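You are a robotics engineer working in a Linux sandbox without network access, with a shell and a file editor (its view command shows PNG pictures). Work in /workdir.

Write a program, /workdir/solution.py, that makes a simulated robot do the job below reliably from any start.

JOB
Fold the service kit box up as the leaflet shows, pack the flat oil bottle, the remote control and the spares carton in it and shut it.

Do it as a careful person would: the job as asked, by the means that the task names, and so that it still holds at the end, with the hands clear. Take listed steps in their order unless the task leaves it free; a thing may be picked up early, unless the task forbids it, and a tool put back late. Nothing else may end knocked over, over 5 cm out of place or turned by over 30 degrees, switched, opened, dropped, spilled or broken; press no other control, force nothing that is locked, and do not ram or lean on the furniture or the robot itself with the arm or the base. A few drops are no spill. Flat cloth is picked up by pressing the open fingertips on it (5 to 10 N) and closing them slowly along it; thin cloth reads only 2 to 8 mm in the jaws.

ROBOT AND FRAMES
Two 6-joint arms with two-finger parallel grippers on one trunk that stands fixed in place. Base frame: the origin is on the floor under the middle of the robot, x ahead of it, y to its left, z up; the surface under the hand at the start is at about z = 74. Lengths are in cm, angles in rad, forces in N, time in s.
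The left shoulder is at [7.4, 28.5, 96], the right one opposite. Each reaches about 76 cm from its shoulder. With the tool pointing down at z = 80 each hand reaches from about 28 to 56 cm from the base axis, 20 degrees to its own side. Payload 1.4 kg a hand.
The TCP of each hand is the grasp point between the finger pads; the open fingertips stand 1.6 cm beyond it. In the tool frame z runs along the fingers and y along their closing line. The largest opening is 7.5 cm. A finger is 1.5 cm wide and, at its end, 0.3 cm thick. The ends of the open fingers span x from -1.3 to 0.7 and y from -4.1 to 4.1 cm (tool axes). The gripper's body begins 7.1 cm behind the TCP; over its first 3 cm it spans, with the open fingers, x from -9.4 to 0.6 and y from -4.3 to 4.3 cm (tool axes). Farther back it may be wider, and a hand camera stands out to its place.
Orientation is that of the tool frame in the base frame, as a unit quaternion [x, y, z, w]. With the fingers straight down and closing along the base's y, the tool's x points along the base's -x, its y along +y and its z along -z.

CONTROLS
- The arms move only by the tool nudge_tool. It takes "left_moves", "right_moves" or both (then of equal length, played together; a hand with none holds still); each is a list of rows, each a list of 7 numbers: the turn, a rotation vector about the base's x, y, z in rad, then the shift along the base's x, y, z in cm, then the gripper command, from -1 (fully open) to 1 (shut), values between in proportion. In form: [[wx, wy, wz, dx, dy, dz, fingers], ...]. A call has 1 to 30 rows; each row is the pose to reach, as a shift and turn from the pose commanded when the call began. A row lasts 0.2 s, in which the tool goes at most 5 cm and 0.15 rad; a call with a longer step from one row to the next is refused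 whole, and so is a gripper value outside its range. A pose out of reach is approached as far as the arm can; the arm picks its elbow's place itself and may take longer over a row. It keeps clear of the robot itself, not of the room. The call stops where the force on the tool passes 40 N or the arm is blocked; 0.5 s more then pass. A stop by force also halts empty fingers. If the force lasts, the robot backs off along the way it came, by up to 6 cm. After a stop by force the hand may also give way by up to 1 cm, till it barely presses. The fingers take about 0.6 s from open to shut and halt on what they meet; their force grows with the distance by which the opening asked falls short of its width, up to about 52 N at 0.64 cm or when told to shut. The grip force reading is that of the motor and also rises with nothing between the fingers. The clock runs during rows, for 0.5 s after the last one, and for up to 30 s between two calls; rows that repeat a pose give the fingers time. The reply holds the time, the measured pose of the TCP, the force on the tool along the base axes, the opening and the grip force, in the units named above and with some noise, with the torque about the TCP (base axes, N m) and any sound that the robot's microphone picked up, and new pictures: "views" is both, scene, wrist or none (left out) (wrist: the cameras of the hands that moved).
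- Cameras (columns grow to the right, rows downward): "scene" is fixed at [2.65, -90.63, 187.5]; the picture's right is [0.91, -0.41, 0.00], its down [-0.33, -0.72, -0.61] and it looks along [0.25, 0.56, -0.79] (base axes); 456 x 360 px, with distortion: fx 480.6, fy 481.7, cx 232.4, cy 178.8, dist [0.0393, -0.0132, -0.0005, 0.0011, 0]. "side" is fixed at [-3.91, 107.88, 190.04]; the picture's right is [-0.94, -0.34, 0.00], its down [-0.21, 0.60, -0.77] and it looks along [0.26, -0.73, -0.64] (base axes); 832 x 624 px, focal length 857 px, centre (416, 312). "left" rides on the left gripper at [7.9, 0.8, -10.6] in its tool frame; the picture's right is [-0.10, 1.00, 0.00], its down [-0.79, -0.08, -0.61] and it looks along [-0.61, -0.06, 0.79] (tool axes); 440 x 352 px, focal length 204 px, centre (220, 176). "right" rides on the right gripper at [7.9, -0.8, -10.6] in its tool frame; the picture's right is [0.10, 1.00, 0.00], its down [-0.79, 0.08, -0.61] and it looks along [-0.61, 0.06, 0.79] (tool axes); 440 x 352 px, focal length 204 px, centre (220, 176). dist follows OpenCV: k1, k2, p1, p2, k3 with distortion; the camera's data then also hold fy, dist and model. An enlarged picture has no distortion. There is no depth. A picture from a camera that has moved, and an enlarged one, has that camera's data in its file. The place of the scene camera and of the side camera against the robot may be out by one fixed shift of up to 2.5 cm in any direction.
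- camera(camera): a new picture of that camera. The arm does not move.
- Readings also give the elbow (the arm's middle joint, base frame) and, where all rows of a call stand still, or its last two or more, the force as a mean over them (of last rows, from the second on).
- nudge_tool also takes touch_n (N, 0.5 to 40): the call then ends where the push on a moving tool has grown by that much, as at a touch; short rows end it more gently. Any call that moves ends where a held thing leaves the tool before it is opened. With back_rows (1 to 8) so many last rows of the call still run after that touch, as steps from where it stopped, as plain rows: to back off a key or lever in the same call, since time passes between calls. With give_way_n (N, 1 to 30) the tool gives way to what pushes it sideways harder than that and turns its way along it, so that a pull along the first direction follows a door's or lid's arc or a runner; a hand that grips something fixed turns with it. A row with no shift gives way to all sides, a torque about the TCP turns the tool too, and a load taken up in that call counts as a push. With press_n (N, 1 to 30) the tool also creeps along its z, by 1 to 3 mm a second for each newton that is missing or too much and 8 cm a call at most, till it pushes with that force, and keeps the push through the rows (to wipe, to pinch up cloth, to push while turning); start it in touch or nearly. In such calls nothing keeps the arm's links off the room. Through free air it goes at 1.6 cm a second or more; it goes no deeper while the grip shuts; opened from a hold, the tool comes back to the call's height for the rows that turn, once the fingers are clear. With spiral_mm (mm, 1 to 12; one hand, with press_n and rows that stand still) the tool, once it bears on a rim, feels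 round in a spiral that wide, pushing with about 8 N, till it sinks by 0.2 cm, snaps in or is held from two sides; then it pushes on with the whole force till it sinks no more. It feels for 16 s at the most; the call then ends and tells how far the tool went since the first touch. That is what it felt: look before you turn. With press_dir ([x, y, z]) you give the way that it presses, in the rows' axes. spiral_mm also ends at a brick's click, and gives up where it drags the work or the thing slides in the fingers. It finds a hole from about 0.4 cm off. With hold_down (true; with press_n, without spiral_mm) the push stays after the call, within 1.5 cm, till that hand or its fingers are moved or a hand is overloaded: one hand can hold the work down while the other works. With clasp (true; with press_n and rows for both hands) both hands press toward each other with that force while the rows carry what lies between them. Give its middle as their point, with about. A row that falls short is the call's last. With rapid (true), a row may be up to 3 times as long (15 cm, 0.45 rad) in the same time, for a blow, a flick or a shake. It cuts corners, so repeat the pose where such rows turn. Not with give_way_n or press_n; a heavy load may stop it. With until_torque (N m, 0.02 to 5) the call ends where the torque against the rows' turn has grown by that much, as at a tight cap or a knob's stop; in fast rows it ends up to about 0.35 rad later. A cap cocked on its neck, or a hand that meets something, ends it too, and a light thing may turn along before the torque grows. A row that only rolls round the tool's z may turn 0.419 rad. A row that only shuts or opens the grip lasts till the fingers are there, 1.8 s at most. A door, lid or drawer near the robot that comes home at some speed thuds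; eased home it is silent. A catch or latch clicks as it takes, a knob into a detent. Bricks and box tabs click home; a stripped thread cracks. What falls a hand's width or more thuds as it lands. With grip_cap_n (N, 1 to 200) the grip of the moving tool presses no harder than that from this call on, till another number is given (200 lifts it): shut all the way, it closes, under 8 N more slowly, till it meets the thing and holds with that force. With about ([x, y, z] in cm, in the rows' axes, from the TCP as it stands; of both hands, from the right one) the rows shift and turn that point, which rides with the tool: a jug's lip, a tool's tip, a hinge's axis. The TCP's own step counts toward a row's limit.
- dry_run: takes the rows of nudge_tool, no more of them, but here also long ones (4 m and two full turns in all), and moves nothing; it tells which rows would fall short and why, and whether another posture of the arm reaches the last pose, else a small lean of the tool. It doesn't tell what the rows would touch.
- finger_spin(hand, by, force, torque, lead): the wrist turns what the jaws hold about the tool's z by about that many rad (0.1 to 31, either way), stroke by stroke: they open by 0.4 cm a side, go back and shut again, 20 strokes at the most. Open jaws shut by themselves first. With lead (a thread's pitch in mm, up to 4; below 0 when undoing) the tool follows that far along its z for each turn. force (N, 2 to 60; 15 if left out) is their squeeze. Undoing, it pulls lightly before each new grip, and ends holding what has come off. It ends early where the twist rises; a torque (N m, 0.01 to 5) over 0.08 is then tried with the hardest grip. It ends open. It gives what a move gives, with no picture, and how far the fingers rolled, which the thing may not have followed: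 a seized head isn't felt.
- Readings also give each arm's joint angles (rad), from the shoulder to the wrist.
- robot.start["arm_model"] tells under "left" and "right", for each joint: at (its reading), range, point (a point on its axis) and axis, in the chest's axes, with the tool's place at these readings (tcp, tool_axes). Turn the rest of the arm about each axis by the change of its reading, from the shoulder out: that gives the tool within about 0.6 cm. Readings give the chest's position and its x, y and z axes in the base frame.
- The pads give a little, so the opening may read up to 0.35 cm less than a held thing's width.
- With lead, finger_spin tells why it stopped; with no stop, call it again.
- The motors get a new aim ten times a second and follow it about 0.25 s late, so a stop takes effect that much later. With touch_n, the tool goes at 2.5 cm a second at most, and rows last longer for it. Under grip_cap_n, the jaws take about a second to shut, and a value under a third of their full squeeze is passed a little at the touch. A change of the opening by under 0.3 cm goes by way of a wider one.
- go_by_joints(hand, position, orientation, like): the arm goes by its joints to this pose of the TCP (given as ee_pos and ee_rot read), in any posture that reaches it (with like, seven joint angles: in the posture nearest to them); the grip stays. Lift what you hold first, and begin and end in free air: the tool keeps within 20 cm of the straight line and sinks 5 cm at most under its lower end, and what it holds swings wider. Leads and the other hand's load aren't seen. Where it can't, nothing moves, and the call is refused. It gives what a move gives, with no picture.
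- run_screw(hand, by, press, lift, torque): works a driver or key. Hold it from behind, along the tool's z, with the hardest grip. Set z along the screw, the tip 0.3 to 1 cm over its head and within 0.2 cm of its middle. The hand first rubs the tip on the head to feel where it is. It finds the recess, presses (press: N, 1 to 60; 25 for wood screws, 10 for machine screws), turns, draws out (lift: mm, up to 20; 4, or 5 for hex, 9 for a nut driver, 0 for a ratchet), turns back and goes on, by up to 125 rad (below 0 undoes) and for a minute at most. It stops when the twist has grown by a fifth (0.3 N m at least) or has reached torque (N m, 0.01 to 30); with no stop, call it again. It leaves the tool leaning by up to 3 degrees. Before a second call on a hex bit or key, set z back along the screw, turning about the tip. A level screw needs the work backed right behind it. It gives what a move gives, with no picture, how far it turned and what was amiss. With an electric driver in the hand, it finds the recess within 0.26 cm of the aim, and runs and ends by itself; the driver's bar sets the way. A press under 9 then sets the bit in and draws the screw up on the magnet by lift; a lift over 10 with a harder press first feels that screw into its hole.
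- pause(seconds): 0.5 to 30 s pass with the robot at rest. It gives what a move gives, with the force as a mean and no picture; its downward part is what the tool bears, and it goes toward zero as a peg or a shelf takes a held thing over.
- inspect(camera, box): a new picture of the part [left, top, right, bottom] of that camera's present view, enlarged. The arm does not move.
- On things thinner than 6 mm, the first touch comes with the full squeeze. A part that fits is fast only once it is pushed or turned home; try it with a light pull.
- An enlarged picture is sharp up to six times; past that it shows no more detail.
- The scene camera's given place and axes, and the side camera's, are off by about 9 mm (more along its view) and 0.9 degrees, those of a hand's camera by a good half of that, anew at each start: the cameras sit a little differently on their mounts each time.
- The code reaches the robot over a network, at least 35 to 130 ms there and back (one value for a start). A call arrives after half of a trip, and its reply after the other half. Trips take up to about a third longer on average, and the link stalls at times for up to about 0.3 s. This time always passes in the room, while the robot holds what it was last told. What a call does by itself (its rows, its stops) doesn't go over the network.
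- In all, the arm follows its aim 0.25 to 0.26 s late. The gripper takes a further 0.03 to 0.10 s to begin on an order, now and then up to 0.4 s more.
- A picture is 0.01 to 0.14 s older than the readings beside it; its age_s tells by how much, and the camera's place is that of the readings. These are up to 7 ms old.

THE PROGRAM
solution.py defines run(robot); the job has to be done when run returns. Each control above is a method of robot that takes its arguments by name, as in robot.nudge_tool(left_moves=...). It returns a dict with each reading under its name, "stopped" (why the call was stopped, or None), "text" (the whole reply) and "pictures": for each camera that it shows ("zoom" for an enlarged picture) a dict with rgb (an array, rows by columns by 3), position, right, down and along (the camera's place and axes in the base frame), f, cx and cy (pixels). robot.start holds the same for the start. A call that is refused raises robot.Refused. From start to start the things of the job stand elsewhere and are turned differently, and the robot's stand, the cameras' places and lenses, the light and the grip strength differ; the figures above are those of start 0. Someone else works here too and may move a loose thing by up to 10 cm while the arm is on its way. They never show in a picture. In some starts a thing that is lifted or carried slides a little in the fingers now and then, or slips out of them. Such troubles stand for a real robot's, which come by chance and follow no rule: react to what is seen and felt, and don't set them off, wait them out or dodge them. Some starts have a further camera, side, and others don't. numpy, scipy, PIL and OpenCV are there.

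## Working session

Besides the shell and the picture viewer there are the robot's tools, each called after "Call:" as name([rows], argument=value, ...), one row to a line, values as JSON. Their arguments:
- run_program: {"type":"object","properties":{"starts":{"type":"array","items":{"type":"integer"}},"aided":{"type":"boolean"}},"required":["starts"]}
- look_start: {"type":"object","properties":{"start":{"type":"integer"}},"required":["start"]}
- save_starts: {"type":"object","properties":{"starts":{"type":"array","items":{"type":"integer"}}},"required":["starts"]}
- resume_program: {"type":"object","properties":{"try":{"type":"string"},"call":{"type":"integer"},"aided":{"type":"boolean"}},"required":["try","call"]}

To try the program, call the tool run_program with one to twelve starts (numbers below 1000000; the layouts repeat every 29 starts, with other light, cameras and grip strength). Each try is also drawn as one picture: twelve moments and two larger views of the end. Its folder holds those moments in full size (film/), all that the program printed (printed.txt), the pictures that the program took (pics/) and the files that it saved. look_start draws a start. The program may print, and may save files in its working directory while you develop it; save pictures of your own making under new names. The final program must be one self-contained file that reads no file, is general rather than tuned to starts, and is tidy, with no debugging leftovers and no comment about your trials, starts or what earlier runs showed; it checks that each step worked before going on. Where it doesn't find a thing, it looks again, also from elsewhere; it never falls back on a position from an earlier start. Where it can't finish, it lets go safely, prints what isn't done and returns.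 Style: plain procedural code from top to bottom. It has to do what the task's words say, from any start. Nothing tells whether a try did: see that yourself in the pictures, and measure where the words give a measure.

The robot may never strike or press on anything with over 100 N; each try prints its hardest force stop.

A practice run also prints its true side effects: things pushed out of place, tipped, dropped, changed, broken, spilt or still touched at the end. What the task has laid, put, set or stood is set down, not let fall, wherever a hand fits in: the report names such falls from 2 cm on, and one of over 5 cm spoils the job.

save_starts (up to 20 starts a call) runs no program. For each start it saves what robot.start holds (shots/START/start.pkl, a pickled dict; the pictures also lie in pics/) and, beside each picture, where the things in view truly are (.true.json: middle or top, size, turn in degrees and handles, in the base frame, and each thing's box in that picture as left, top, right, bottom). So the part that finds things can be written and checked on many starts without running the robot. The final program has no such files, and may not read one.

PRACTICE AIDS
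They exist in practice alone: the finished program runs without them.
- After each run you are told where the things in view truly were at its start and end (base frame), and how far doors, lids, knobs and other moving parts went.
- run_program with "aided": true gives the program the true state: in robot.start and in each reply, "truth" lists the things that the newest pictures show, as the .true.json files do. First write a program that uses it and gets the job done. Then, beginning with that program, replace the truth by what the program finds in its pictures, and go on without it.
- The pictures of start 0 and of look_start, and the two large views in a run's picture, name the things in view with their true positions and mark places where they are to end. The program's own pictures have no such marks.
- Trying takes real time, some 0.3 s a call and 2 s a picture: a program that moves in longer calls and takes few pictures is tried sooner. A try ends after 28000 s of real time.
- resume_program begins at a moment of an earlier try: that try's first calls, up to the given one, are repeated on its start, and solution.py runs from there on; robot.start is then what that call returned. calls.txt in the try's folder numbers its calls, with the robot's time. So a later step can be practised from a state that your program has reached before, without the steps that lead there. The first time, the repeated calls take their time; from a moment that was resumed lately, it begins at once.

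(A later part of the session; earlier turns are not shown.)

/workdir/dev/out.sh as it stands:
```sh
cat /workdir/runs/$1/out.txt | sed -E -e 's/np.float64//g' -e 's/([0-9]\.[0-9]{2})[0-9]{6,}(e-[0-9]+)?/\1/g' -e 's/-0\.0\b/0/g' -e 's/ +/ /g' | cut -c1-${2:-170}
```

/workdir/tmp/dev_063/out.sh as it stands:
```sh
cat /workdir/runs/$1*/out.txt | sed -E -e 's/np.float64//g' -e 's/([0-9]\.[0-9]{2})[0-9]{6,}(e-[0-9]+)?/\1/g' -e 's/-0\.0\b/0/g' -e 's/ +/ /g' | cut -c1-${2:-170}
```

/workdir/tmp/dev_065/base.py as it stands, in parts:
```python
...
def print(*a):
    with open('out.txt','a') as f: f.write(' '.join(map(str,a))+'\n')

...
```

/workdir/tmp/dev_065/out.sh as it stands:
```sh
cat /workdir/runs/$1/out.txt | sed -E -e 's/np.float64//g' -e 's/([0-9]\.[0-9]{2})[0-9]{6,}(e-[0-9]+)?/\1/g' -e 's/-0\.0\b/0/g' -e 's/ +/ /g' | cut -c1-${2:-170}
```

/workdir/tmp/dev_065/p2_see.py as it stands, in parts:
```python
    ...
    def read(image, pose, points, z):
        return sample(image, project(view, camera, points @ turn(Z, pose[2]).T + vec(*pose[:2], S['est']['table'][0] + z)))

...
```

```bash
cd /workdir; sh dev/out.sh 065_start8 150 | awk '/push wing/{p=1} /break|raise|drag|STOPPED/{p=0} p' | cut -c1-140 | head -120
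```

```text
[322] push wing+ left (25, -0.2, -0.15, -1) hold (4.25, -4.0, 14.5, 0.03, 0.04)
[325] R -4.0,14.5,0.3 miss -0.2,0.2,0.6 tilt 2,2 w 0.0 44N f 0,0,-17 F -1,0,22 
[332] L 14.7,25.0,0.0 miss 0.0,0.2,0.2 tilt -11,-8 w 6.44 0N f 0,0,-3 F -2,0,5 
[333] L 13.7,25.0,0.3 miss -0.3,0.2,-0.1 tilt -12,-8 w 6.5 2N f -5,0,0 F 6,-0,-0 wing+=12
[334] L 12.8,25.0,1.8 miss -0.1,0.5,-0.1 tilt -12,-8 w 6.52 4N f -8,-0,0 F 9,2,-1 wing+=35 box [37.5, -6.3, 74.2] 5.0 t0
[335] L 12.0,25.0,2.5 miss 0.1,0.6,-0.2 tilt -12,-7 w 6.52 3N f -7,0,-0 F 9,1,-2 wing+=46 box [37.5, -6.2, 74.2] 6.0 t0
[336] L 11.0,25.0,2.8 miss 0.3,0.6,0.1 tilt -11,-8 w 6.5 3N f -6,-1,-0 F 7,1,0 wing+=60
[337] L 10.0,25.0,2.8 miss 0.0,0.3,0.1 tilt -12,-8 w 6.5 3N f -5,-2,-1 F 6,2,1 wing+=80
[338] L 9.1,25.0,2.9 miss -1.8,0.1,-0.4 tilt -15,-8 w 6.5 2N f -8,-2,-2 F 6,0,0 wing+=138
[339] L 8.4,25.0,2.7 miss -4.4,-0.1,-0.6 tilt -20,-8 w 6.48 0N f -6,-2,-4 F 1,0,0 wing+=86
[340] TROUBLE the left hand lost its touch
[349] SEEN t=880 [0.66 0.66] [38.18 -5.75 0.1 ] err [ 0.1 0.04 -0. ] wing+=76/77
[359] push wing+ left (25, -0.2, 0.0, -1) hold (3.8, -1.0, 14.5, 0.16, 0.19)
[362] R -1.0,14.5,0.3 miss -0.4,0.2,0.5 tilt 9,11 w 0.0 44N f 0,0,-17 F -2,-1,23 back=-0 wing+=76 box [37.7, -7.5, 74.1] 0.0 t0
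[367] L 10.0,24.9,2.8 miss 0.2,0.0,-0.4 tilt -11,-0 w 6.5 0N f -0,0,-1 F 3,1,-1 wing+=79 box [37.7, -7.5, 74.2] 0.0 t0
[368] L 9.1,24.9,2.9 miss -0.5,0.0,0.1 tilt -12,0 w 6.52 1N f -3,0,0 F 4,0,-0 wing+=113
[369] L 8.4,24.9,2.7 miss -0.4,0.0,0 tilt -12,0 w 6.52 1N f -3,0,-1 F 5,0,-0 wing+=123
[370] L 8.0,25.0,2.4 miss 0.1,0.0,0.2 tilt -11,0 w 6.52 1N f -2,0,-1 F 3,1,1 wing+=125
[371] L 7.6,25.0,2.2 miss 0.0,0.1,0.1 tilt -11,-0 w 6.5 1N f -2,-0,-2 F 3,1,2 wing+=134
[372] L 7.3,25.0,1.9 miss 0.1,0.0,0.2 tilt -11,0 w 6.5 0N f -1,-0,-3 F 2,1,3 wing+=141
[373] L 7.1,25.0,1.6 miss 0.2,0.0,0.3 tilt -11,0 w 6.5 0N f -1,-0,-4 F 2,1,4 wing+=144
[374] L 7.1,25.0,1.6 miss 0.1,0.0,0.2 tilt -11,0 w 6.5 0N f -1,-1,-5 F 2,1,3 wing+=148
[375] R -1.0,14.5,0.3 miss -0.3,0.2,0.6 tilt 9,11 w 0.0 44N f 0,0,-17 F -2,-1,23 wing+=150
[376] L 11.6,24.9,8.7 miss 0,-0.1,-0.2 tilt -11,0 w 6.5 0N f 0,0,0 F -0,-0,-1 wing+=86
[380] SEEN t=969 [0.65 0.64] [38.38 -7.05 -0. ] err [ 0.09 0.03 -0. ] wing+=86/87
[427] push wing- left (25, -0.13, 0.15, 1) hold (3.78, -2.0, 14.5, 0.07, 0.48)
[430] R -2.0,14.5,0.3 miss -0.1,0.1,0.6 tilt 5,29 w 0.0 44N f 0,0,-17 F -0,-1,22 box [37.5, -7.5, 74.2] -1.0 t0
[437] L -13.5,25.0,0.1 miss -0.8,-0.1,-0.1 tilt 6,-9 w 6.56 4N f 5,0,0 F -7,-1,-1 
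[438] L -13.4,25.0,1.6 miss 1.3,0.0,0.2 tilt 10,-8 w 6.56 3N f 7,0,-0 F -7,1,1 wing-=47 box [37.5, -7.6, 74.2] -1.0 t0
[439] L -13.1,25.0,1.9 miss 1.3,0.1,0.2 tilt 10,-8 w 6.54 3N f 7,0,-0 F -7,2,-0 wing-=54
[440] L -12.1,25.0,2.4 miss 0.8,0.1,0.1 tilt 9,-9 w 6.52 2N f 5,-1,-2 F -5,0,-0 wing-=62
[441] L -11.0,25.0,2.7 miss -0.2,0.1,-0.2 tilt 7,-9 w 6.52 2N f 4,-1,-1 F -5,0,-0 wing-=61
[442] L -10.1,25.0,2.7 miss 0.5,0,0.1 tilt 8,-9 w 6.54 2N f 6,-1,-1 F -7,1,-0 wing-=86
[443] L -9.5,25.0,2.5 miss -0.2,0,-0.1 tilt 7,-9 w 6.52 2N f 5,-1,-3 F -6,-0,2 wing-=85
[444] L -9.0,25.0,2.3 miss -0.7,0.0,-0.2 tilt 6,-9 w 6.52 2N f 5,-0,-4 F -6,0,3 wing-=84
[445] L -8.6,25.0,2.0 miss -1.0,0.2,-0.4 tilt 6,-8 w 6.52 2N f 4,0,-4 F -6,-1,2 
[446] L -8.4,25.0,1.7 miss -1.2,0.3,-0.3 tilt 5,-8 w 6.52 2N f 3,1,-3 F -5,-2,2 
[447] L -8.2,25.0,1.4 miss -1.5,0.3,-0.3 tilt 5,-8 w 6.52 2N f 3,0,-3 F -7,-0,3 wing-=83
[448] L -8.2,25.0,1.4 miss -1.4,0.3,-0.3 tilt 5,-8 w 6.54 2N f 4,0,-3 F -6,-0,3 wing-=84
[449] R -2.0,14.5,0.3 miss 0.0,0.2,0.6 tilt 5,30 w 0.0 44N f 0,0,-17 F 0,-1,21 wing-=85 box [37.5, -7.6, 74.2] -2.0 t0
[450] L -12.7,25.0,8.5 miss 0.2,-0.2,0.2 tilt 8,-9 w 6.48 0N f 0,0,0 F -0,0,-2 wing-=48
[454] SEEN t=1143 [0.66 0.65] [38.17 -7.05 -0.02] err [ 0.09 0.03 -0. ] wing-=48/48
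[454] push wing- left (25, -0.2, 0.3, 1) hold (4.02, 1.0, 17.0, -0.04, 0.34)
[457] R 1.0,17.0,0.3 miss 0,0.1,0.7 tilt -2,20 w 0.0 44N f 0,0,-17 F -1,-1,21 box [37.5, -7.5, 74.2] -2.0 t0
[465] L -12.1,25.0,2.3 miss 0.1,0.2,-0.3 tilt 12,-17 w 6.5 0N f 2,0,-2 F -2,-1,1 wing-=50
[466] L -11.0,25.0,2.7 miss -0.2,0.2,-0.1 tilt 11,-17 w 6.5 1N f 1,1,2 F -2,-1,-1 wing-=64
[467] L -10.1,25.0,2.7 miss -0.1,0.1,0.1 tilt 11,-18 w 6.52 1N f 3,0,1 F -5,-0,1 wing-=79
[468] L -9.5,25.0,2.5 miss -0.6,0.1,-0.2 tilt 10,-18 w 6.52 2N f 3,-1,-1 F -4,1,1 wing-=80
[469] L -9.0,25.0,2.3 miss -1.0,0.1,-0.2 tilt 9,-18 w 6.52 2N f 3,-1,-2 F -6,1,0 wing-=81
[470] L -8.6,25.0,2.0 miss -1.4,0.0,-0.2 tilt 9,-18 w 6.52 2N f 3,-1,-2 F -5,0,1 
[471] L -8.4,25.0,1.7 miss -1.6,0.1,-0.2 tilt 8,-18 w 6.54 2N f 4,-2,-3 F -7,0,3 
[472] L -8.2,25.0,1.4 miss -1.8,0.0,-0.3 tilt 8,-18 w 6.56 2N f 5,-3,-4 F -7,1,2 wing-=82
[473] L -8.2,25.0,1.4 miss -1.7,0,-0.3 tilt 8,-18 w 6.56 4N f 6,-3,-5 F -9,1,3 
[474] R 1.0,17.0,0.3 miss 0,0.2,0.6 tilt -2,20 w 0.0 44N f 0,0,-17 F -1,-1,21 
[475] L -12.7,25.0,8.5 miss 0,0.2,0.1 tilt 11,-18 w 6.5 0N f 0,0,0 F 0,0,-1 wing-=48
[479] SEEN t=1211 [0.66 0.65] [38.13 -7.04 -0.03] err [0.05 0.04 0. ] wing-=48/48
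[479] push wing- left (25, -0.2, 0.3, 1) hold (4.03, 1.0, 17.0, -0.03, 0.34)
[482] R 1.0,17.0,0.3 miss -0.1,0.0,0.6 tilt -2,20 w 0.0 44N f 0,0,-17 F -1,-2,21 
[490] L -12.1,25.0,2.3 miss 0.2,0.3,-0.2 tilt 12,-17 w 6.5 1N f 2,0,-2 F -3,-2,1 inner=98 wing-=51
[491] L -11.0,25.0,2.7 miss -0.4,0.3,-0.2 tilt 11,-17 w 6.5 1N f 1,-0,0 F -3,0,1 wing-=60
[492] L -10.1,25.0,2.7 miss -0.1,0.1,0 tilt 12,-18 w 6.52 2N f 3,-1,0 F -4,0,0 wing-=78
[493] L -9.5,25.0,2.5 miss -0.6,0.0,-0.2 tilt 10,-18 w 6.52 2N f 3,-1,-1 F -5,-1,0 wing-=80
[494] L -9.0,25.0,2.3 miss -1.0,-0.1,-0.2 tilt 9,-18 w 6.52 2N f 3,-1,-1 F -5,1,2 wing-=81
[495] L -8.6,25.0,2.0 miss -1.4,-0.1,-0.3 tilt 8,-18 w 6.52 3N f 3,-1,-1 F -5,1,2 
[496] L -8.4,25.0,1.7 miss -1.6,-0.1,-0.3 tilt 8,-18 w 6.54 3N f 4,-0,-1 F -7,-0,3 wing-=82
[497] L -8.2,25.0,1.4 miss -1.8,0,-0.2 tilt 8,-18 w 6.54 3N f 4,-0,-1 F -6,0,3 
[498] L -8.2,25.0,1.4 miss -1.7,0,-0.2 tilt 8,-18 w 6.56 4N f 6,-1,-2 F -9,1,3 wing-=83
[499] R 1.0,17.0,0.3 miss -0.1,0.0,0.6 tilt -2,20 w 0.0 44N f 0,0,-17 F -1,-2,21 
[500] L -12.7,25.0,8.5 miss 0.2,0.1,0.2 tilt 12,-18 w 6.48 0N f 0,0,0 F 1,0,-1 wing-=48
[504] SEEN t=1279 [0.66 0.63] [38.15 -7.01 -0.04] err [0.06 0.07 0. ] wing-=48/48
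[504] push wing- left (25, -0.2, 0.3, 1) hold (4.03, 1.0, 17.0, -0.03, 0.34)
[507] R 1.0,17.0,0.3 miss -0.1,0.2,0.6 tilt -3,20 w 0.0 44N f 0,0,-17 F -1,-2,20 box [37.5, -7.5, 74.1] -2.0 t0
[515] L -12.1,25.0,2.3 miss 0.2,0.2,-0.3 tilt 12,-17 w 6.5 1N f 2,0,-2 F -2,-2,-0 wing-=52 box [37.5, -7.5, 74.2] -2.0 t0
[516] L -11.0,25.0,2.7 miss -0.3,0.2,-0.2 tilt 11,-17 w 6.5 0N f 1,1,1 F -3,-1,0 wing-=63
[517] L -10.1,25.0,2.7 miss -0.1,0.1,0 tilt 11,-17 w 6.52 2N f 3,0,1 F -4,-1,-0 wing-=79
[518] L -9.5,25.0,2.5 miss -0.7,0.1,-0.2 tilt 10,-17 w 6.52 2N f 3,-0,0 F -5,-0,1 wing-=80
[519] L -9.0,25.0,2.3 miss -1.1,0.0,-0.2 tilt 9,-17 w 6.52 2N f 3,-0,-0 F -4,-0,2 wing-=81
[520] L -8.6,25.0,2.0 miss -1.4,0,-0.3 tilt 9,-18 w 6.52 2N f 3,-1,-1 F -6,1,2 
[521] L -8.4,25.0,1.7 miss -1.6,0,-0.3 tilt 8,-18 w 6.52 3N f 4,-1,-1 F -6,1,3 wing-=82
[522] L -8.2,25.0,1.4 miss -1.8,-0.1,-0.2 tilt 8,-18 w 6.56 3N f 5,-1,-2 F -9,0,3 
[523] L -8.2,25.0,1.4 miss -1.8,-0.1,-0.3 tilt 8,-18 w 6.56 4N f 6,-1,-2 F -9,-0,3 
[524] R 1.0,17.0,0.3 miss -0.2,0.3,0.6 tilt -3,20 w 0.0 44N f 0,0,-17 F -0,-1,21 box [37.5, -7.5, 74.2] -3.0 t0
[525] L -12.7,25.0,8.5 miss 0.2,0,0.1 tilt 12,-18 w 6.48 0N f 0,0,0 F 0,-1,-2 wing-=48 box [37.4, -7.4, 74.2] -3.0 t0
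[529] SEEN t=1346 [0.66 0.64] [38.1 -6.96 -0.04] err [0.12 0.02 0. ] wing-=48/48
[529] push wing- left (25, -0.2, 0.3, 1) hold (4.04, 1.0, 17.0, -0.03, 0.34)
[532] R 1.0,17.0,0.3 miss -0.1,0.1,0.7 tilt -3,20 w 0.0 44N f 0,0,-17 F -0,-1,22 
[538] L -12.1,24.9,2.3 miss 0.2,-0.1,-0.2 tilt 12,-17 w 6.5 1N f 2,0,-2 F -2,-1,1 top=81 wing-=52
[539] L -11.0,24.9,2.6 miss -0.2,-0.1,0 tilt 11,-18 w 6.5 0N f 1,2,2 F -3,-1,0 wing-=65
[540] L -10.1,24.9,2.7 miss -0.1,-0.1,0.1 tilt 11,-18 w 6.5 1N f 2,2,3 F -4,-1,1 wing-=79
[541] L -9.5,24.9,2.5 miss -0.7,0,0.0 tilt 10,-18 w 6.5 1N f 2,2,1 F -5,0,3 wing-=80
[542] L -9.0,24.9,2.3 miss -1.0,0,-0.2 tilt 9,-18 w 6.52 2N f 3,2,-0 F -5,-1,2 wing-=81
[543] L -8.6,25.0,2.0 miss -1.4,0.0,-0.3 tilt 9,-18 w 6.52 2N f 3,1,-1 F -6,-2,3 
[544] L -8.4,25.0,1.7 miss -1.6,0.0,-0.4 tilt 8,-18 w 6.52 2N f 4,1,-1 F -6,0,3 wing-=82
[545] L -8.1,25.0,1.4 miss -1.8,0.0,-0.3 tilt 8,-17 w 6.54 3N f 4,1,-1 F -8,-1,3 
[546] L -8.1,25.0,1.4 miss -1.8,0.0,-0.3 tilt 8,-18 w 6.56 3N f 6,0,-2 F -9,0,3 
[547] R 1.0,17.0,0.3 miss -0.1,0.1,0.6 tilt -3,20 w 0.0 44N f 0,0,-17 F -0,-1,22 
[548] L -12.7,24.9,8.5 miss 0.1,0,0.0 tilt 12,-18 w 6.48 0N f 0,0,0 F 1,-1,-1 wing-=48
[552] SEEN t=1412 [0.66 0.65] [38.05 -6.95 -0.05] err [0.07 0.04 0. ] wing-=48/48
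[552] push wing- left (25, -0.2, 0.3, 1) hold (4.04, 1.0, 17.0, -0.03, 0.34)
[555] R 1.0,17.0,0.3 miss -0.1,0.0,0.7 tilt -3,20 w 0.0 44N f 0,0,-17 F -1,-1,21 
[561] L -12.1,24.9,2.3 miss 0.2,0.2,-0.2 tilt 12,-17 w 6.48 0N f 2,0,-2 F -2,-0,0 wing-=50
[562] L -11.0,24.9,2.6 miss -0.5,0.2,-0.2 tilt 10,-17 w 6.5 1N f 1,0,1 F -3,-1,-1 wing-=59
[563] L -10.1,24.9,2.7 miss -0.1,0.0,0.0 tilt 11,-18 w 6.5 2N f 3,0,1 F -4,1,1 wing-=78
[564] L -9.5,24.9,2.5 miss -0.7,0.0,-0.2 tilt 10,-18 w 6.5 2N f 3,-0,-0 F -5,0,1 wing-=79
[565] L -9.0,24.9,2.3 miss -1.1,0.0,-0.2 tilt 9,-17 w 6.52 1N f 3,-0,-0 F -5,0,1 wing-=80
[566] L -8.6,24.9,2.0 miss -1.3,0,-0.2 tilt 9,-18 w 6.52 2N f 3,-0,-1 F -6,-0,2 wing-=81
[567] L -8.4,25.0,1.7 miss -1.6,-0.1,-0.3 tilt 8,-18 w 6.52 3N f 4,-0,-1 F -7,-0,4 wing-=82
[568] L -8.1,25.0,1.4 miss -1.8,0,-0.3 tilt 8,-17 w 6.54 4N f 5,-0,-1 F -7,0,3 
[569] L -8.1,25.0,1.4 miss -1.7,0,-0.3 tilt 8,-17 w 6.56 3N f 6,-1,-2 F -8,-0,2 
[570] R 1.0,17.0,0.3 miss -0.1,0.1,0.6 tilt -3,20 w 0.0 44N f 0,0,-17 F -0,-2,21 
[571] L -12.7,24.9,8.5 miss 0.1,0.1,0.1 tilt 12,-17 w 6.48 0N f 0,0,0 F 0,0,-1 wing-=48 box [37.4, -7.4, 74.2] -4.0 t0
[575] SEEN t=1478 [0.65 0.64] [38.12 -6.91 -0.06] err [ 0.14 0.07 -0. ] wing-=48/48
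[575] push wing- left (25, -0.2, 0.3, 1) hold (4.05, 1.0, 17.0, -0.03, 0.34)
[578] R 1.0,17.0,0.3 miss -0.1,0.2,0.6 tilt -3,20 w 0.0 44N f 0,0,-17 F -1,-1,21 
[584] L -12.1,24.9,2.3 miss 0.1,0.1,-0.3 tilt 11,-17 w 6.48 0N f 2,0,-2 F -1,0,0 wing-=51
[585] L -11.0,24.9,2.6 miss -0.4,0.1,-0.1 tilt 10,-17 w 6.5 1N f 1,1,2 F -3,0,1 wing-=63
[586] L -10.1,24.9,2.7 miss -0.2,0.0,0.1 tilt 11,-18 w 6.5 1N f 3,1,1 F -4,-1,-1 wing-=79
[587] L -9.5,24.9,2.5 miss -0.8,0,-0.1 tilt 10,-18 w 6.5 2N f 3,0,-0 F -5,-1,1 wing-=80
[588] L -9.0,24.9,2.3 miss -1.1,0,-0.3 tilt 9,-18 w 6.52 2N f 3,-0,-1 F -6,-1,1 wing-=81
[589] L -8.6,24.9,2.0 miss -1.5,0.0,-0.3 tilt 8,-18 w 6.52 2N f 4,0,-1 F -6,-0,2 wing-=82
```

```bash
cd /workdir; cat > dev/ev_push.py <<'E'
import sys,glob,re
kind=sys.argv[1]
for run in sys.argv[2:]:
  for d in sorted(glob.glob('runs/%s_start*'%run)):
    try: L=open(d+'/out.txt').read().split('\n')
    except Exception: continue
    cur=None
    for l in L:
        m=re.match(r'\[\d+\] push (\S+) (\w+)',l)
        if m:
            cur=(m.group(1),m.group(2)[0].upper(),[]) if kind in m.group(1) else None; ang='?'
            continue
        if cur is None: continue
        m=re.search(r' ([LR]) (\S+) miss (\S+) .* f (\S+) F (\S+)(.*)',l)
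        if m:
            a=re.search(r'(?<!\w)'+re.escape(cur[0])+r'=(-?\d+)',m.group(6))
            if a: ang=a.group(1)
            if m.group(1)==cur[1]:
                i=0 if kind in('side','wing') else 1
                p,ms,f=[[float(x) for x in m.group(k).split(',')] for k in(2,3,4)]
                sg=-1 if ('+' in cur[0] or cur[0]=='flap') else 1
                if p[2]>1 and any(f): cur[2].append('%+.1f/%d/%s'%(sg*ms[i],round((f[i]**2+f[2]**2)**.5),ang))
        if 'TROUBLE' in l: cur[2].append('TROUBLE')
        if 'SEEN' in l:
            a=re.search(re.escape(cur[0])+r'=(-?\d+)',l)
            print(d[5:].replace('_start',':'),cur[0],cur[1],' '.join(cur[2]),'=>',a and a.group(1)); cur=None
E
python3 dev/ev_push.py wing 065 063 | grep -v "065:8 wing-"
```

```text
065:1 wing+ R +0.4/7/59 +0.9/6/85 +0.1/5/87 +0.1/7/110 +0.3/6/126 +0.2/6/138 +0.2/6/150 +0.0/6/159 +0.1/4/168 +0.1/4/167 => 101
065:1 wing- R +0.3/8/52 +0.6/7/64 +0.5/5/76 -0.4/4/80 +0.8/7/128 +0.9/7/141 +0.9/6/151 +0.7/5/155 +0.5/4/157 +0.3/4/162 +0.4/5/162 => 97
065:10 wing+ L +0.1/9/36 +0.1/7/52 -0.2/6/64 -0.0/5/81 +1.4/8/129 +1.4/7/147 +1.1/6/148 +0.8/5/150 +0.6/5/154 +0.4/5/158 +0.4/4/158 => 95
065:10 wing- L +1.6/7/75 +0.6/6/77 +0.1/5/79 +0.6/6/90 +0.1/5/92 -0.2/5/98 -0.8/5/93 -1.2/5/89 -1.6/4/81 -1.6/4/82 => 51
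065:10 wing- L -0.4/3/63 -0.4/2/79 -0.8/4/91 -1.0/4/102 -0.9/4/117 -0.7/4/133 -0.6/4/145 +0.4/4/158 +2.7/4/83 => 74
065:10 wing- L -0.4/1/80 +0.3/3/116 +0.2/3/126 +0.1/2/136 -0.0/2/143 -0.0/1/150 -0.2/1/156 -0.2/2/157 => 94
065:13 wing+ L -0.1/9/28 -0.4/7/40 -0.5/6/58 -0.2/6/80 +2.4/9/146 +4.6/8/74 TROUBLE => 73
065:13 wing+ L -0.2/1/80 +0.4/3/110 -0.0/3/115 -0.3/2/121 -0.5/2/126 -0.4/3/134 -0.3/4/143 -0.3/4/144 => 84
065:13 wing- L +0.9/6/66 +0.8/6/77 -0.1/5/79 -0.0/7/106 -0.3/6/114 -0.5/5/124 -0.5/6/138 -0.5/6/147 -0.5/6/160 -0.3/6/161 => 97
065:21 wing+ L +0.1/8/38 +0.0/7/47 -0.1/6/63 +0.0/5/80 +1.4/7/132 +1.4/7/150 +1.0/6/152 +0.7/5/155 +0.5/4/158 +0.4/4/162 +0.4/4/162 => 97
065:21 wing- L +0.8/8/47 +0.8/7/59 +0.8/5/72 +0.0/4/77 +0.1/6/96 +0.1/7/112 +0.1/6/124 +0.2/6/136 +0.2/7/149 +0.2/6/157 +0.2/5/158 => 95
065:24 wing+ L +0.1/8/41 +0.0/7/50 +0.1/6/67 -0.2/5/80 +1.4/7/135 +1.9/7/154 +1.7/5/155 +1.3/4/155 +0.7/4/155 -0.5/4/149 -0.7/4/144 => 88
065:24 wing- L +0.2/6/52 +0.7/6/78 -0.1/5/79 +0.1/7/104 +0.0/6/119 -0.1/6/129 -0.1/5/140 -0.2/4/150 -0.3/4/156 -0.2/4/156 => 94
065:3 wing+ L +0.0/9/35 -0.2/7/47 -0.2/6/65 +0.0/5/84 +2.3/8/144 +4.4/6/73 TROUBLE => 73
065:3 wing+ L -0.1/1/80 +0.3/3/109 -0.0/3/114 -0.2/3/122 -0.3/2/126 -0.3/2/134 -0.3/3/141 -0.2/4/142 => 81
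065:3 wing+ L +0.7/3/115 +0.3/3/121 -0.2/3/123 -0.5/3/126 -0.7/3/131 -0.5/4/140 -0.6/4/140 => 81
065:3 wing+ L +0.5/3/114 +0.2/2/119 -0.0/2/124 -0.1/3/130 -0.1/3/138 -0.1/3/144 -0.1/4/146 => 86
065:3 wing- L +1.6/7/70 +1.1/6/75 +0.1/4/78 +0.3/6/79 -0.3/5/80 -0.7/4/80 -1.1/4/80 -1.4/4/80 -1.6/4/79 -1.4/4/80 => 46
065:3 wing- L -0.6/3/55 -0.5/2/74 -1.0/4/81 -1.4/4/86 -1.7/5/90 -1.8/6/102 -1.0/8/142 +4.8/8/80 TROUBLE => 78
065:3 wing- L -0.2/1/79 -0.1/3/109 -0.3/3/120 -0.4/3/129 -0.5/3/139 -0.5/4/149 -0.5/4/160 +0.2/4/164 => 98
065:4 wing+ L +0.1/8/39 +0.1/7/50 +0.0/6/66 +0.1/5/83 +1.6/7/132 +1.7/6/152 +1.2/6/152 +0.9/5/153 +0.6/5/154 +0.3/5/158 +0.1/5/157 => 93
065:4 wing- L +0.9/8/49 +1.0/7/59 +0.7/5/69 -0.0/4/73 +0.3/6/96 +0.6/7/117 +0.7/6/130 +0.5/6/136 +0.4/5/143 +0.4/6/152 +0.4/6/154 => 92
065:5 wing+ L +0.0/8/43 +0.0/7/51 +0.2/6/71 -0.2/5/81 +1.5/7/138 +5.0/6/77 TROUBLE => 75
065:5 wing+ L -0.2/1/79 +0.5/3/111 +0.1/3/117 -0.2/2/124 -0.3/3/129 -0.2/4/140 -0.3/4/144 -0.2/4/149 => 88
065:5 wing- L +1.7/7/76 +1.4/7/76 +0.6/5/77 -0.2/4/79 +0.2/6/90 -0.4/5/92 -0.6/4/99 -1.0/5/101 -1.5/6/93 -1.8/6/87 -1.8/6/87 => 54
065:5 wing- L -0.2/2/68 -0.6/1/79 -0.8/4/95 -0.9/3/106 -0.8/4/119 -0.8/4/134 -0.3/4/149 +3.0/4/79 +2.2/4/76 => 76
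065:5 wing- L -0.5/1/80 -0.1/3/111 +0.4/3/127 +0.2/2/135 +0.2/3/144 +0.2/4/151 +0.2/3/157 +0.2/3/158 => 94
065:6 wing+ L -0.0/9/29 -0.4/7/40 -0.4/6/58 -0.1/6/81 +3.3/9/151 +4.9/8/73 TROUBLE => 73
065:6 wing+ L -0.1/1/79 +0.3/3/110 -0.1/3/114 -0.4/3/119 -0.5/3/126 -0.5/3/135 -0.4/3/145 -0.4/4/146 => 86
065:6 wing- L -0.2/7/42 -0.3/7/49 -0.4/6/62 +0.1/6/87 +0.4/9/117 +0.0/8/126 +0.1/7/136 +0.0/6/147 -0.0/6/154 -0.1/5/160 -0.1/5/160 => 96
065:8 wing+ L +0.1/8/35 -0.1/7/46 -0.3/6/60 -0.0/5/80 +1.8/8/138 +4.4/7/86 TROUBLE => 76
065:8 wing+ L -0.2/1/79 +0.5/3/113 +0.4/3/123 -0.1/2/125 -0.0/3/134 -0.1/3/141 -0.2/4/144 -0.1/5/148 => 86
063:0 wing+ R +1.6/7/70 +1.6/7/75 +0.8/5/77 -0.2/4/78 -0.7/6/85 -0.9/5/94 -0.7/6/112 -0.4/7/136 -0.5/6/147 -0.4/6/157 -0.4/6/157 => 94
063:0 wing- R +0.0/9/40 -0.0/7/53 -0.2/6/66 -0.2/5/82 +1.3/9/137 +2.0/7/154 +2.0/6/160 +1.7/5/160 +0.5/5/159 -0.6/5/153 -0.8/4/147 => 90
063:11 wing+ L -0.3/8/30 -0.4/7/41 -0.6/6/56 +0.0/6/83 +3.1/8/152 +5.0/7/74 TROUBLE => 74
063:11 wing+ L -0.2/1/79 +0.2/3/110 -0.0/3/117 -0.3/3/122 -0.1/3/134 -0.2/3/139 -0.3/4/148 -0.1/4/151 => 91
063:11 wing- L -0.1/8/43 -0.1/7/51 -0.4/6/63 +0.1/5/86 +0.3/7/114 +0.0/6/123 -0.4/5/127 -0.4/5/138 -0.5/4/149 -0.5/4/153 -0.4/5/155 => 93
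063:19 wing+ R +1.0/7/64 +0.8/6/77 +0.1/4/79 +0.4/6/90 -0.1/5/93 -0.5/5/98 -0.9/4/96 -1.4/5/90 -1.7/5/84 -1.7/5/84 => 52
063:19 wing+ R -0.3/3/63 -0.4/2/78 -0.8/4/90 -1.0/4/98 -0.8/4/118 -0.6/4/134 -0.7/4/143 +0.0/4/157 +3.3/4/94 => 71
063:19 wing+ R -0.3/1/80 +0.0/3/110 +0.5/3/127 +0.3/2/137 +0.2/1/143 +0.2/1/150 +0.1/1/157 +0.2/2/158 => 94
063:19 wing- R +0.1/8/39 -0.2/7/46 +0.0/6/68 -0.1/5/81 +1.4/8/135 +1.9/6/151 +1.9/5/156 +1.5/4/158 +0.7/4/159 -0.7/4/148 -1.3/3/133 => 89
063:22 wing+ R +1.1/7/67 +0.7/6/77 -0.1/5/79 -0.1/7/89 -0.4/6/98 -0.2/5/115 -0.0/6/136 -0.0/6/146 -0.2/6/155 -0.1/6/155 => 93
063:22 wing- R +0.0/8/37 -0.2/7/46 -0.3/6/60 +0.2/6/87 +2.2/7/147 +2.2/6/159 +1.8/6/162 +1.6/5/164 +0.8/5/164 -0.5/4/157 -0.9/4/144 => 92
063:26 wing+ L +0.6/9/21 +0.4/7/25 -0.1/6/40 +4.1/5/20 TROUBLE => 20
063:26 wing+ L +0.3/8/47 +0.3/7/54 +0.2/6/68 +0.2/5/83 +1.1/7/124 +1.0/7/139 +0.7/6/142 +0.5/5/146 +0.3/5/150 -0.0/5/150 -0.0/5/150 => 89
063:26 wing- L +0.5/7/57 +0.8/6/76 -0.1/5/79 +0.0/7/104 +0.1/6/119 +0.1/6/132 -0.0/5/141 -0.1/4/151 -0.1/4/160 -0.1/4/160 => 96
063:4 wing+ L +0.1/8/42 +0.4/7/60 +0.1/5/71 -0.0/5/84 +1.7/8/140 +1.4/6/150 +1.0/6/152 +0.7/5/155 +0.5/4/155 +0.2/4/157 +0.2/4/158 => 95
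063:4 wing- L +1.3/6/72 +0.7/6/76 -0.2/5/79 -0.2/7/101 -0.5/6/110 -0.4/7/127 -0.3/6/142 -0.5/6/150 -0.4/6/160 +0.3/6/160 => 96
063:7 wing+ L -0.1/8/35 +0.1/7/53 -0.1/6/66 -0.2/5/82 +1.2/8/131 +2.3/8/159 +3.8/6/81 TROUBLE => 80
063:7 wing+ L +0.5/3/118 +0.3/2/122 +0.1/2/129 +0.1/2/137 -0.0/3/143 -0.0/3/150 +0.0/4/151 => 87
063:7 wing- L +0.6/8/55 +0.6/7/64 +0.6/5/77 -0.3/4/80 +0.1/6/100 -0.1/5/109 -0.1/4/124 -0.1/3/132 -0.1/3/141 -0.1/3/148 -0.2/4/150 => 90
063:9 wing+ L +0.2/9/27 -0.0/7/32 -0.2/6/48 -0.3/6/67 +1.9/8/126 +1.9/7/141 +1.5/6/145 +1.2/5/147 +0.3/6/141 -1.3/6/103 -1.3/5/102 => 81
063:9 wing+ L +0.6/3/115 +0.2/2/120 -0.0/3/126 -0.1/3/134 -0.1/3/141 -0.3/4/144 -0.1/5/150 => 90
063:9 wing- L +0.5/7/50 +1.2/7/68 +0.9/6/76 -0.0/5/78 +0.1/7/99 -0.1/7/110 +0.0/7/127 -0.1/6/135 -0.0/6/144 +0.0/6/154 +0.0/5/154 => 93
```

```bash
cd /workdir; python3 dev/ev_push.py side 065;  python3 dev/ev_push.py flap 065 063; python3 dev/ev_push.py front 065
```

```text
065:1 side+ L -0.1/7/45 +0.1/7/54 +0.6/5/77 +0.2/4/86 -0.2/5/97 -0.4/6/110 -0.2/7/128 -0.5/6/135 -0.4/6/136 -0.6/8/137 -0.6/11/140 -0.6/13/143 => 86
065:1 side- L -0.1/9/30 -0.2/7/46 -0.4/6/61 +0.1/5/83 +1.1/6/116 +1.2/6/135 +0.6/6/135 +0.2/6/136 +0.2/6/136 +0.1/8/140 +0.2/11/143 +0.2/13/145 => 88
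065:10 side- L +0.4/8/48 +0.5/7/60 +0.7/5/77 -0.3/4/81 +0.1/5/106 +0.1/6/122 -0.0/5/132 -0.3/5/135 -0.3/6/136 -0.4/8/138 -0.4/11/142 -0.4/13/145 => 88
065:10 side+ R -0.1/9/32 -0.3/7/47 -0.4/6/63 +0.1/5/86 +1.3/6/124 +1.0/5/134 +0.3/4/134 -0.1/4/135 -0.0/5/135 -0.1/8/139 -0.1/11/142 -0.2/13/143 => 87
065:12 side- L +0.3/8/44 +0.1/7/52 +0.5/5/74 +0.3/4/87 +0.6/5/109 +0.4/5/119 +0.4/5/131 +0.2/4/134 +0.2/5/135 +0.1/8/138 +0.2/11/142 +0.2/13/145 => 88
065:12 side+ R +0.0/9/29 -0.2/7/44 -0.3/6/60 +0.1/5/81 +0.9/6/112 +1.3/6/134 +0.7/5/135 +0.3/5/135 +0.3/5/135 +0.3/8/139 +0.4/11/143 +0.2/13/144 => 87
065:13 side- L +0.6/8/52 +0.7/7/63 +0.9/5/81 -0.2/3/83 -0.6/4/94 -0.5/4/111 -0.4/4/126 -0.5/5/135 -0.5/5/135 -0.6/8/137 -0.5/11/141 -0.6/13/143 => 87
065:13 side+ R -0.0/8/33 -0.2/7/42 -0.0/6/64 -0.1/5/79 +0.8/6/111 +1.3/6/134 +0.7/4/134 +0.2/4/135 +0.3/4/135 +0.2/8/138 +0.2/11/142 +0.2/13/144 => 88
065:21 side- L +0.3/8/45 +0.3/7/57 +0.7/5/78 -0.3/4/80 +0.0/5/108 -0.0/6/123 -0.2/5/134 -0.6/4/135 -0.6/6/136 -0.6/8/138 -0.6/11/142 -0.6/13/145 => 88
065:21 side+ R +0.1/9/31 -0.2/7/44 +0.1/6/66 +0.2/5/82 +1.0/5/113 +1.4/6/135 +0.8/5/135 +0.2/6/135 +0.2/6/135 +0.0/8/138 +0.0/11/141 -0.1/13/142 => 85
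065:24 side- L +0.3/7/48 +0.5/7/58 +0.7/5/74 -0.2/4/79 -0.2/6/98 -0.1/6/117 +0.1/6/134 -0.4/6/135 -0.4/6/136 -0.5/8/138 -0.4/11/141 -0.5/13/144 => 88
065:24 side+ R -0.1/9/27 -0.4/7/42 -0.4/6/59 +0.3/5/84 +1.0/6/115 +0.9/6/128 +0.6/5/134 +0.2/4/134 +0.1/4/134 +0.1/8/138 +0.1/11/142 +0.2/13/145 => 88
065:3 side- L +0.3/8/43 +0.2/7/51 +0.5/5/72 -0.3/4/79 -0.2/5/99 -0.2/5/117 -0.1/5/132 -0.5/5/135 -0.5/6/136 -0.5/8/138 -0.5/11/142 -0.5/13/145 => 88
065:3 side+ R +0.1/8/37 -0.0/7/50 +0.2/5/69 -0.1/5/81 +0.6/6/110 +0.8/5/127 +0.3/5/131 +0.1/4/134 +0.1/4/134 +0.0/8/138 +0.1/11/142 +0.1/13/144 => 88
065:4 side- L +0.1/8/36 +0.0/7/52 +0.6/5/74 -0.2/4/80 +0.3/5/108 +0.5/6/127 +0.2/5/134 -0.1/5/136 -0.1/5/136 -0.2/8/139 -0.2/11/143 -0.2/13/146 => 92
065:4 side+ R +0.0/8/34 -0.2/7/46 -0.0/6/65 +0.1/5/84 +0.7/5/110 +1.2/6/135 +0.7/6/135 +0.1/6/135 +0.1/6/135 +0.1/8/138 -0.2/11/140 -0.3/13/141 => 84
065:4 side+ R +0.3/2/110 -0.2/2/114 -0.5/2/121 -0.5/2/128 -0.4/2/130 -0.3/8/138 -0.3/11/141 -0.5/13/141 => 85
065:5 side- L +0.2/8/44 +0.2/7/54 +0.6/5/75 -0.3/4/80 -0.3/5/100 -0.2/5/118 -0.2/5/131 -0.5/5/135 -0.5/6/136 -0.5/8/138 -0.5/11/142 -0.5/13/145 => 89
065:5 side+ R -0.1/8/36 -0.3/7/48 -0.2/6/66 -0.0/5/86 +1.4/6/128 +1.0/5/134 +0.3/5/134 -0.1/4/135 -0.1/5/136 -0.2/8/138 -0.0/11/142 +0.0/13/145 => 88
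065:6 side- L +0.2/8/44 +0.1/7/54 +0.2/5/72 +0.2/4/86 +0.3/5/105 +0.3/5/120 +0.2/5/131 -0.1/6/135 -0.1/6/135 -0.2/8/137 -0.1/11/141 -0.2/13/144 => 88
065:6 side+ R -0.1/8/36 -0.0/7/51 +0.1/5/69 -0.1/5/84 +1.3/5/124 +1.1/5/134 +0.4/4/134 +0.0/4/135 +0.1/4/135 -0.0/8/138 +0.1/11/143 +0.1/13/145 => 88
065:8 side- L +0.3/7/47 +0.5/7/58 +0.4/5/72 +0.2/4/85 -0.2/4/96 -0.0/4/114 -0.1/4/126 -0.2/4/134 -0.2/4/135 -0.3/8/137 -0.2/11/140 -0.2/13/144 => 88
065:8 side+ R -0.1/9/28 -0.4/7/44 -0.2/6/64 +0.1/5/84 +1.3/6/123 +1.0/6/134 +0.4/4/134 +0.0/4/135 +0.0/4/135 +0.0/8/138 -0.1/11/142 +0.0/13/145 => 88
065:1 flap R +1.8/9/76 +1.6/8/80 +0.7/6/81 -0.1/4/83 +0.5/8/112 +0.5/7/112 => 59
065:10 flap L +1.8/8/74 +1.6/8/76 +0.8/6/80 +0.0/4/84 +0.9/8/112 +0.9/7/112 => 59
065:13 flap L +1.7/8/74 +1.5/8/77 +0.8/6/81 +0.0/5/88 +0.9/8/118 +1.3/7/122 => 63
065:21 flap L +1.8/9/74 +1.7/8/80 +1.0/6/84 +0.1/4/87 +1.3/7/124 +1.4/6/125 => 66
065:24 flap L +1.8/9/75 +1.6/8/78 +1.0/6/85 +0.1/4/87 +1.2/7/122 +1.2/6/123 => 65
065:3 flap L +1.8/9/75 +1.6/8/76 +0.8/6/80 -0.2/5/81 +0.8/8/114 +0.8/7/115 => 60
065:4 flap L +1.0/8/65 +1.4/7/93 +0.6/6/98 +1.8/8/128 +1.9/7/129 => 68
065:5 flap L +1.5/8/68 +1.6/8/76 +0.8/6/77 -0.0/5/80 +1.1/8/108 +1.1/7/108 => 56
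065:6 flap L +1.5/8/71 +1.5/8/76 +0.7/6/79 +0.0/5/85 +0.6/8/110 +0.6/7/111 => 58
063:0 flap R +2.0/9/78 +1.8/8/81 +1.0/5/84 +0.1/4/86 +1.1/7/117 +1.1/6/118 => 61
063:11 flap L +1.9/9/76 +1.9/8/85 +1.0/5/87 +0.1/4/89 +1.0/7/116 +1.0/6/116 => 61
063:19 flap R +1.9/9/75 +1.6/8/78 +0.8/6/80 +0.0/4/85 +0.8/7/114 +0.9/7/116 => 60
063:22 flap R +0.7/8/57 +1.5/8/76 +0.8/6/79 +0.1/5/88 +1.3/9/121 +1.3/7/122 => 64
063:26 flap L +1.8/9/76 +1.5/8/77 +0.8/6/81 +0.0/5/86 +1.0/8/118 +1.0/7/118 => 62
063:4 flap L +1.0/8/62 +1.0/7/84 +0.5/6/96 +1.0/8/118 +1.3/7/121 => 63
063:7 flap L +1.9/9/76 +1.6/8/77 +0.9/6/83 +0.1/4/88 +1.6/7/124 +1.5/6/124 => 65
063:9 flap L +1.3/8/67 +1.6/8/76 +0.7/6/77 -0.1/4/80 +0.4/8/106 +0.4/7/106 => 55
065:1 front L +0.8/8/11 +1.0/7/14 +0.6/4/29 +0.0/2/48 -0.4/1/64 +0.5/3/78 +0.5/2/79 => 39
065:10 front R +4.1/8/? +3.7/7/? TROUBLE => 0
065:10 front R +0.8/8/11 +0.8/5/29 +0.2/3/47 -0.2/2/64 +0.6/4/78 +0.6/4/78 => 38
065:12 front R +4.0/8/? +3.8/7/? TROUBLE => 0
065:12 front R +3.9/8/? +2.7/5/? +0.3/3/? -0.3/3/? +0.3/4/? +0.3/4/? => 0
065:12 front R +3.9/8/? +2.6/5/? +0.3/3/? -0.3/4/? +0.2/4/? +0.3/4/? => 0
065:12 front R +3.9/8/? +2.7/5/? +0.5/3/? -0.3/3/? -0.5/3/? -0.4/4/? => 0
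065:13 front R +0.9/8/13 +0.7/5/34 +0.3/3/52 -0.0/2/69 +0.5/3/82 +0.5/3/82 => 41
065:21 front R +0.9/8/13 +1.0/7/16 +0.7/4/32 -0.1/2/48 -0.3/1/65 +0.4/3/80 +0.4/3/80 => 40
065:24 front R +1.0/8/12 +1.0/5/34 +0.3/3/51 -0.2/1/67 +0.3/3/78 +0.3/3/78 => 39
065:3 front R +0.6/8/12 +0.8/7/18 +0.5/4/34 -0.2/2/49 -0.3/2/67 +0.6/3/82 +0.6/3/83 => 41
065:4 front R +1.0/8/13 +0.9/5/34 +0.3/3/52 -0.5/2/65 +0.7/3/81 +0.7/3/81 => 41
065:5 front R +0.6/8/12 +0.7/7/17 +0.5/4/33 -0.1/2/50 -0.3/2/67 +0.5/3/82 +0.5/3/82 => 41
065:6 front R +0.9/8/12 +0.9/5/33 +0.2/3/51 -0.1/2/68 +0.3/3/80 +0.4/3/80 => 40
065:8 front R +0.9/8/13 +0.9/7/17 +0.7/4/34 -0.4/2/45 -0.2/2/65 +0.6/3/80 +0.7/3/82 => 40
```

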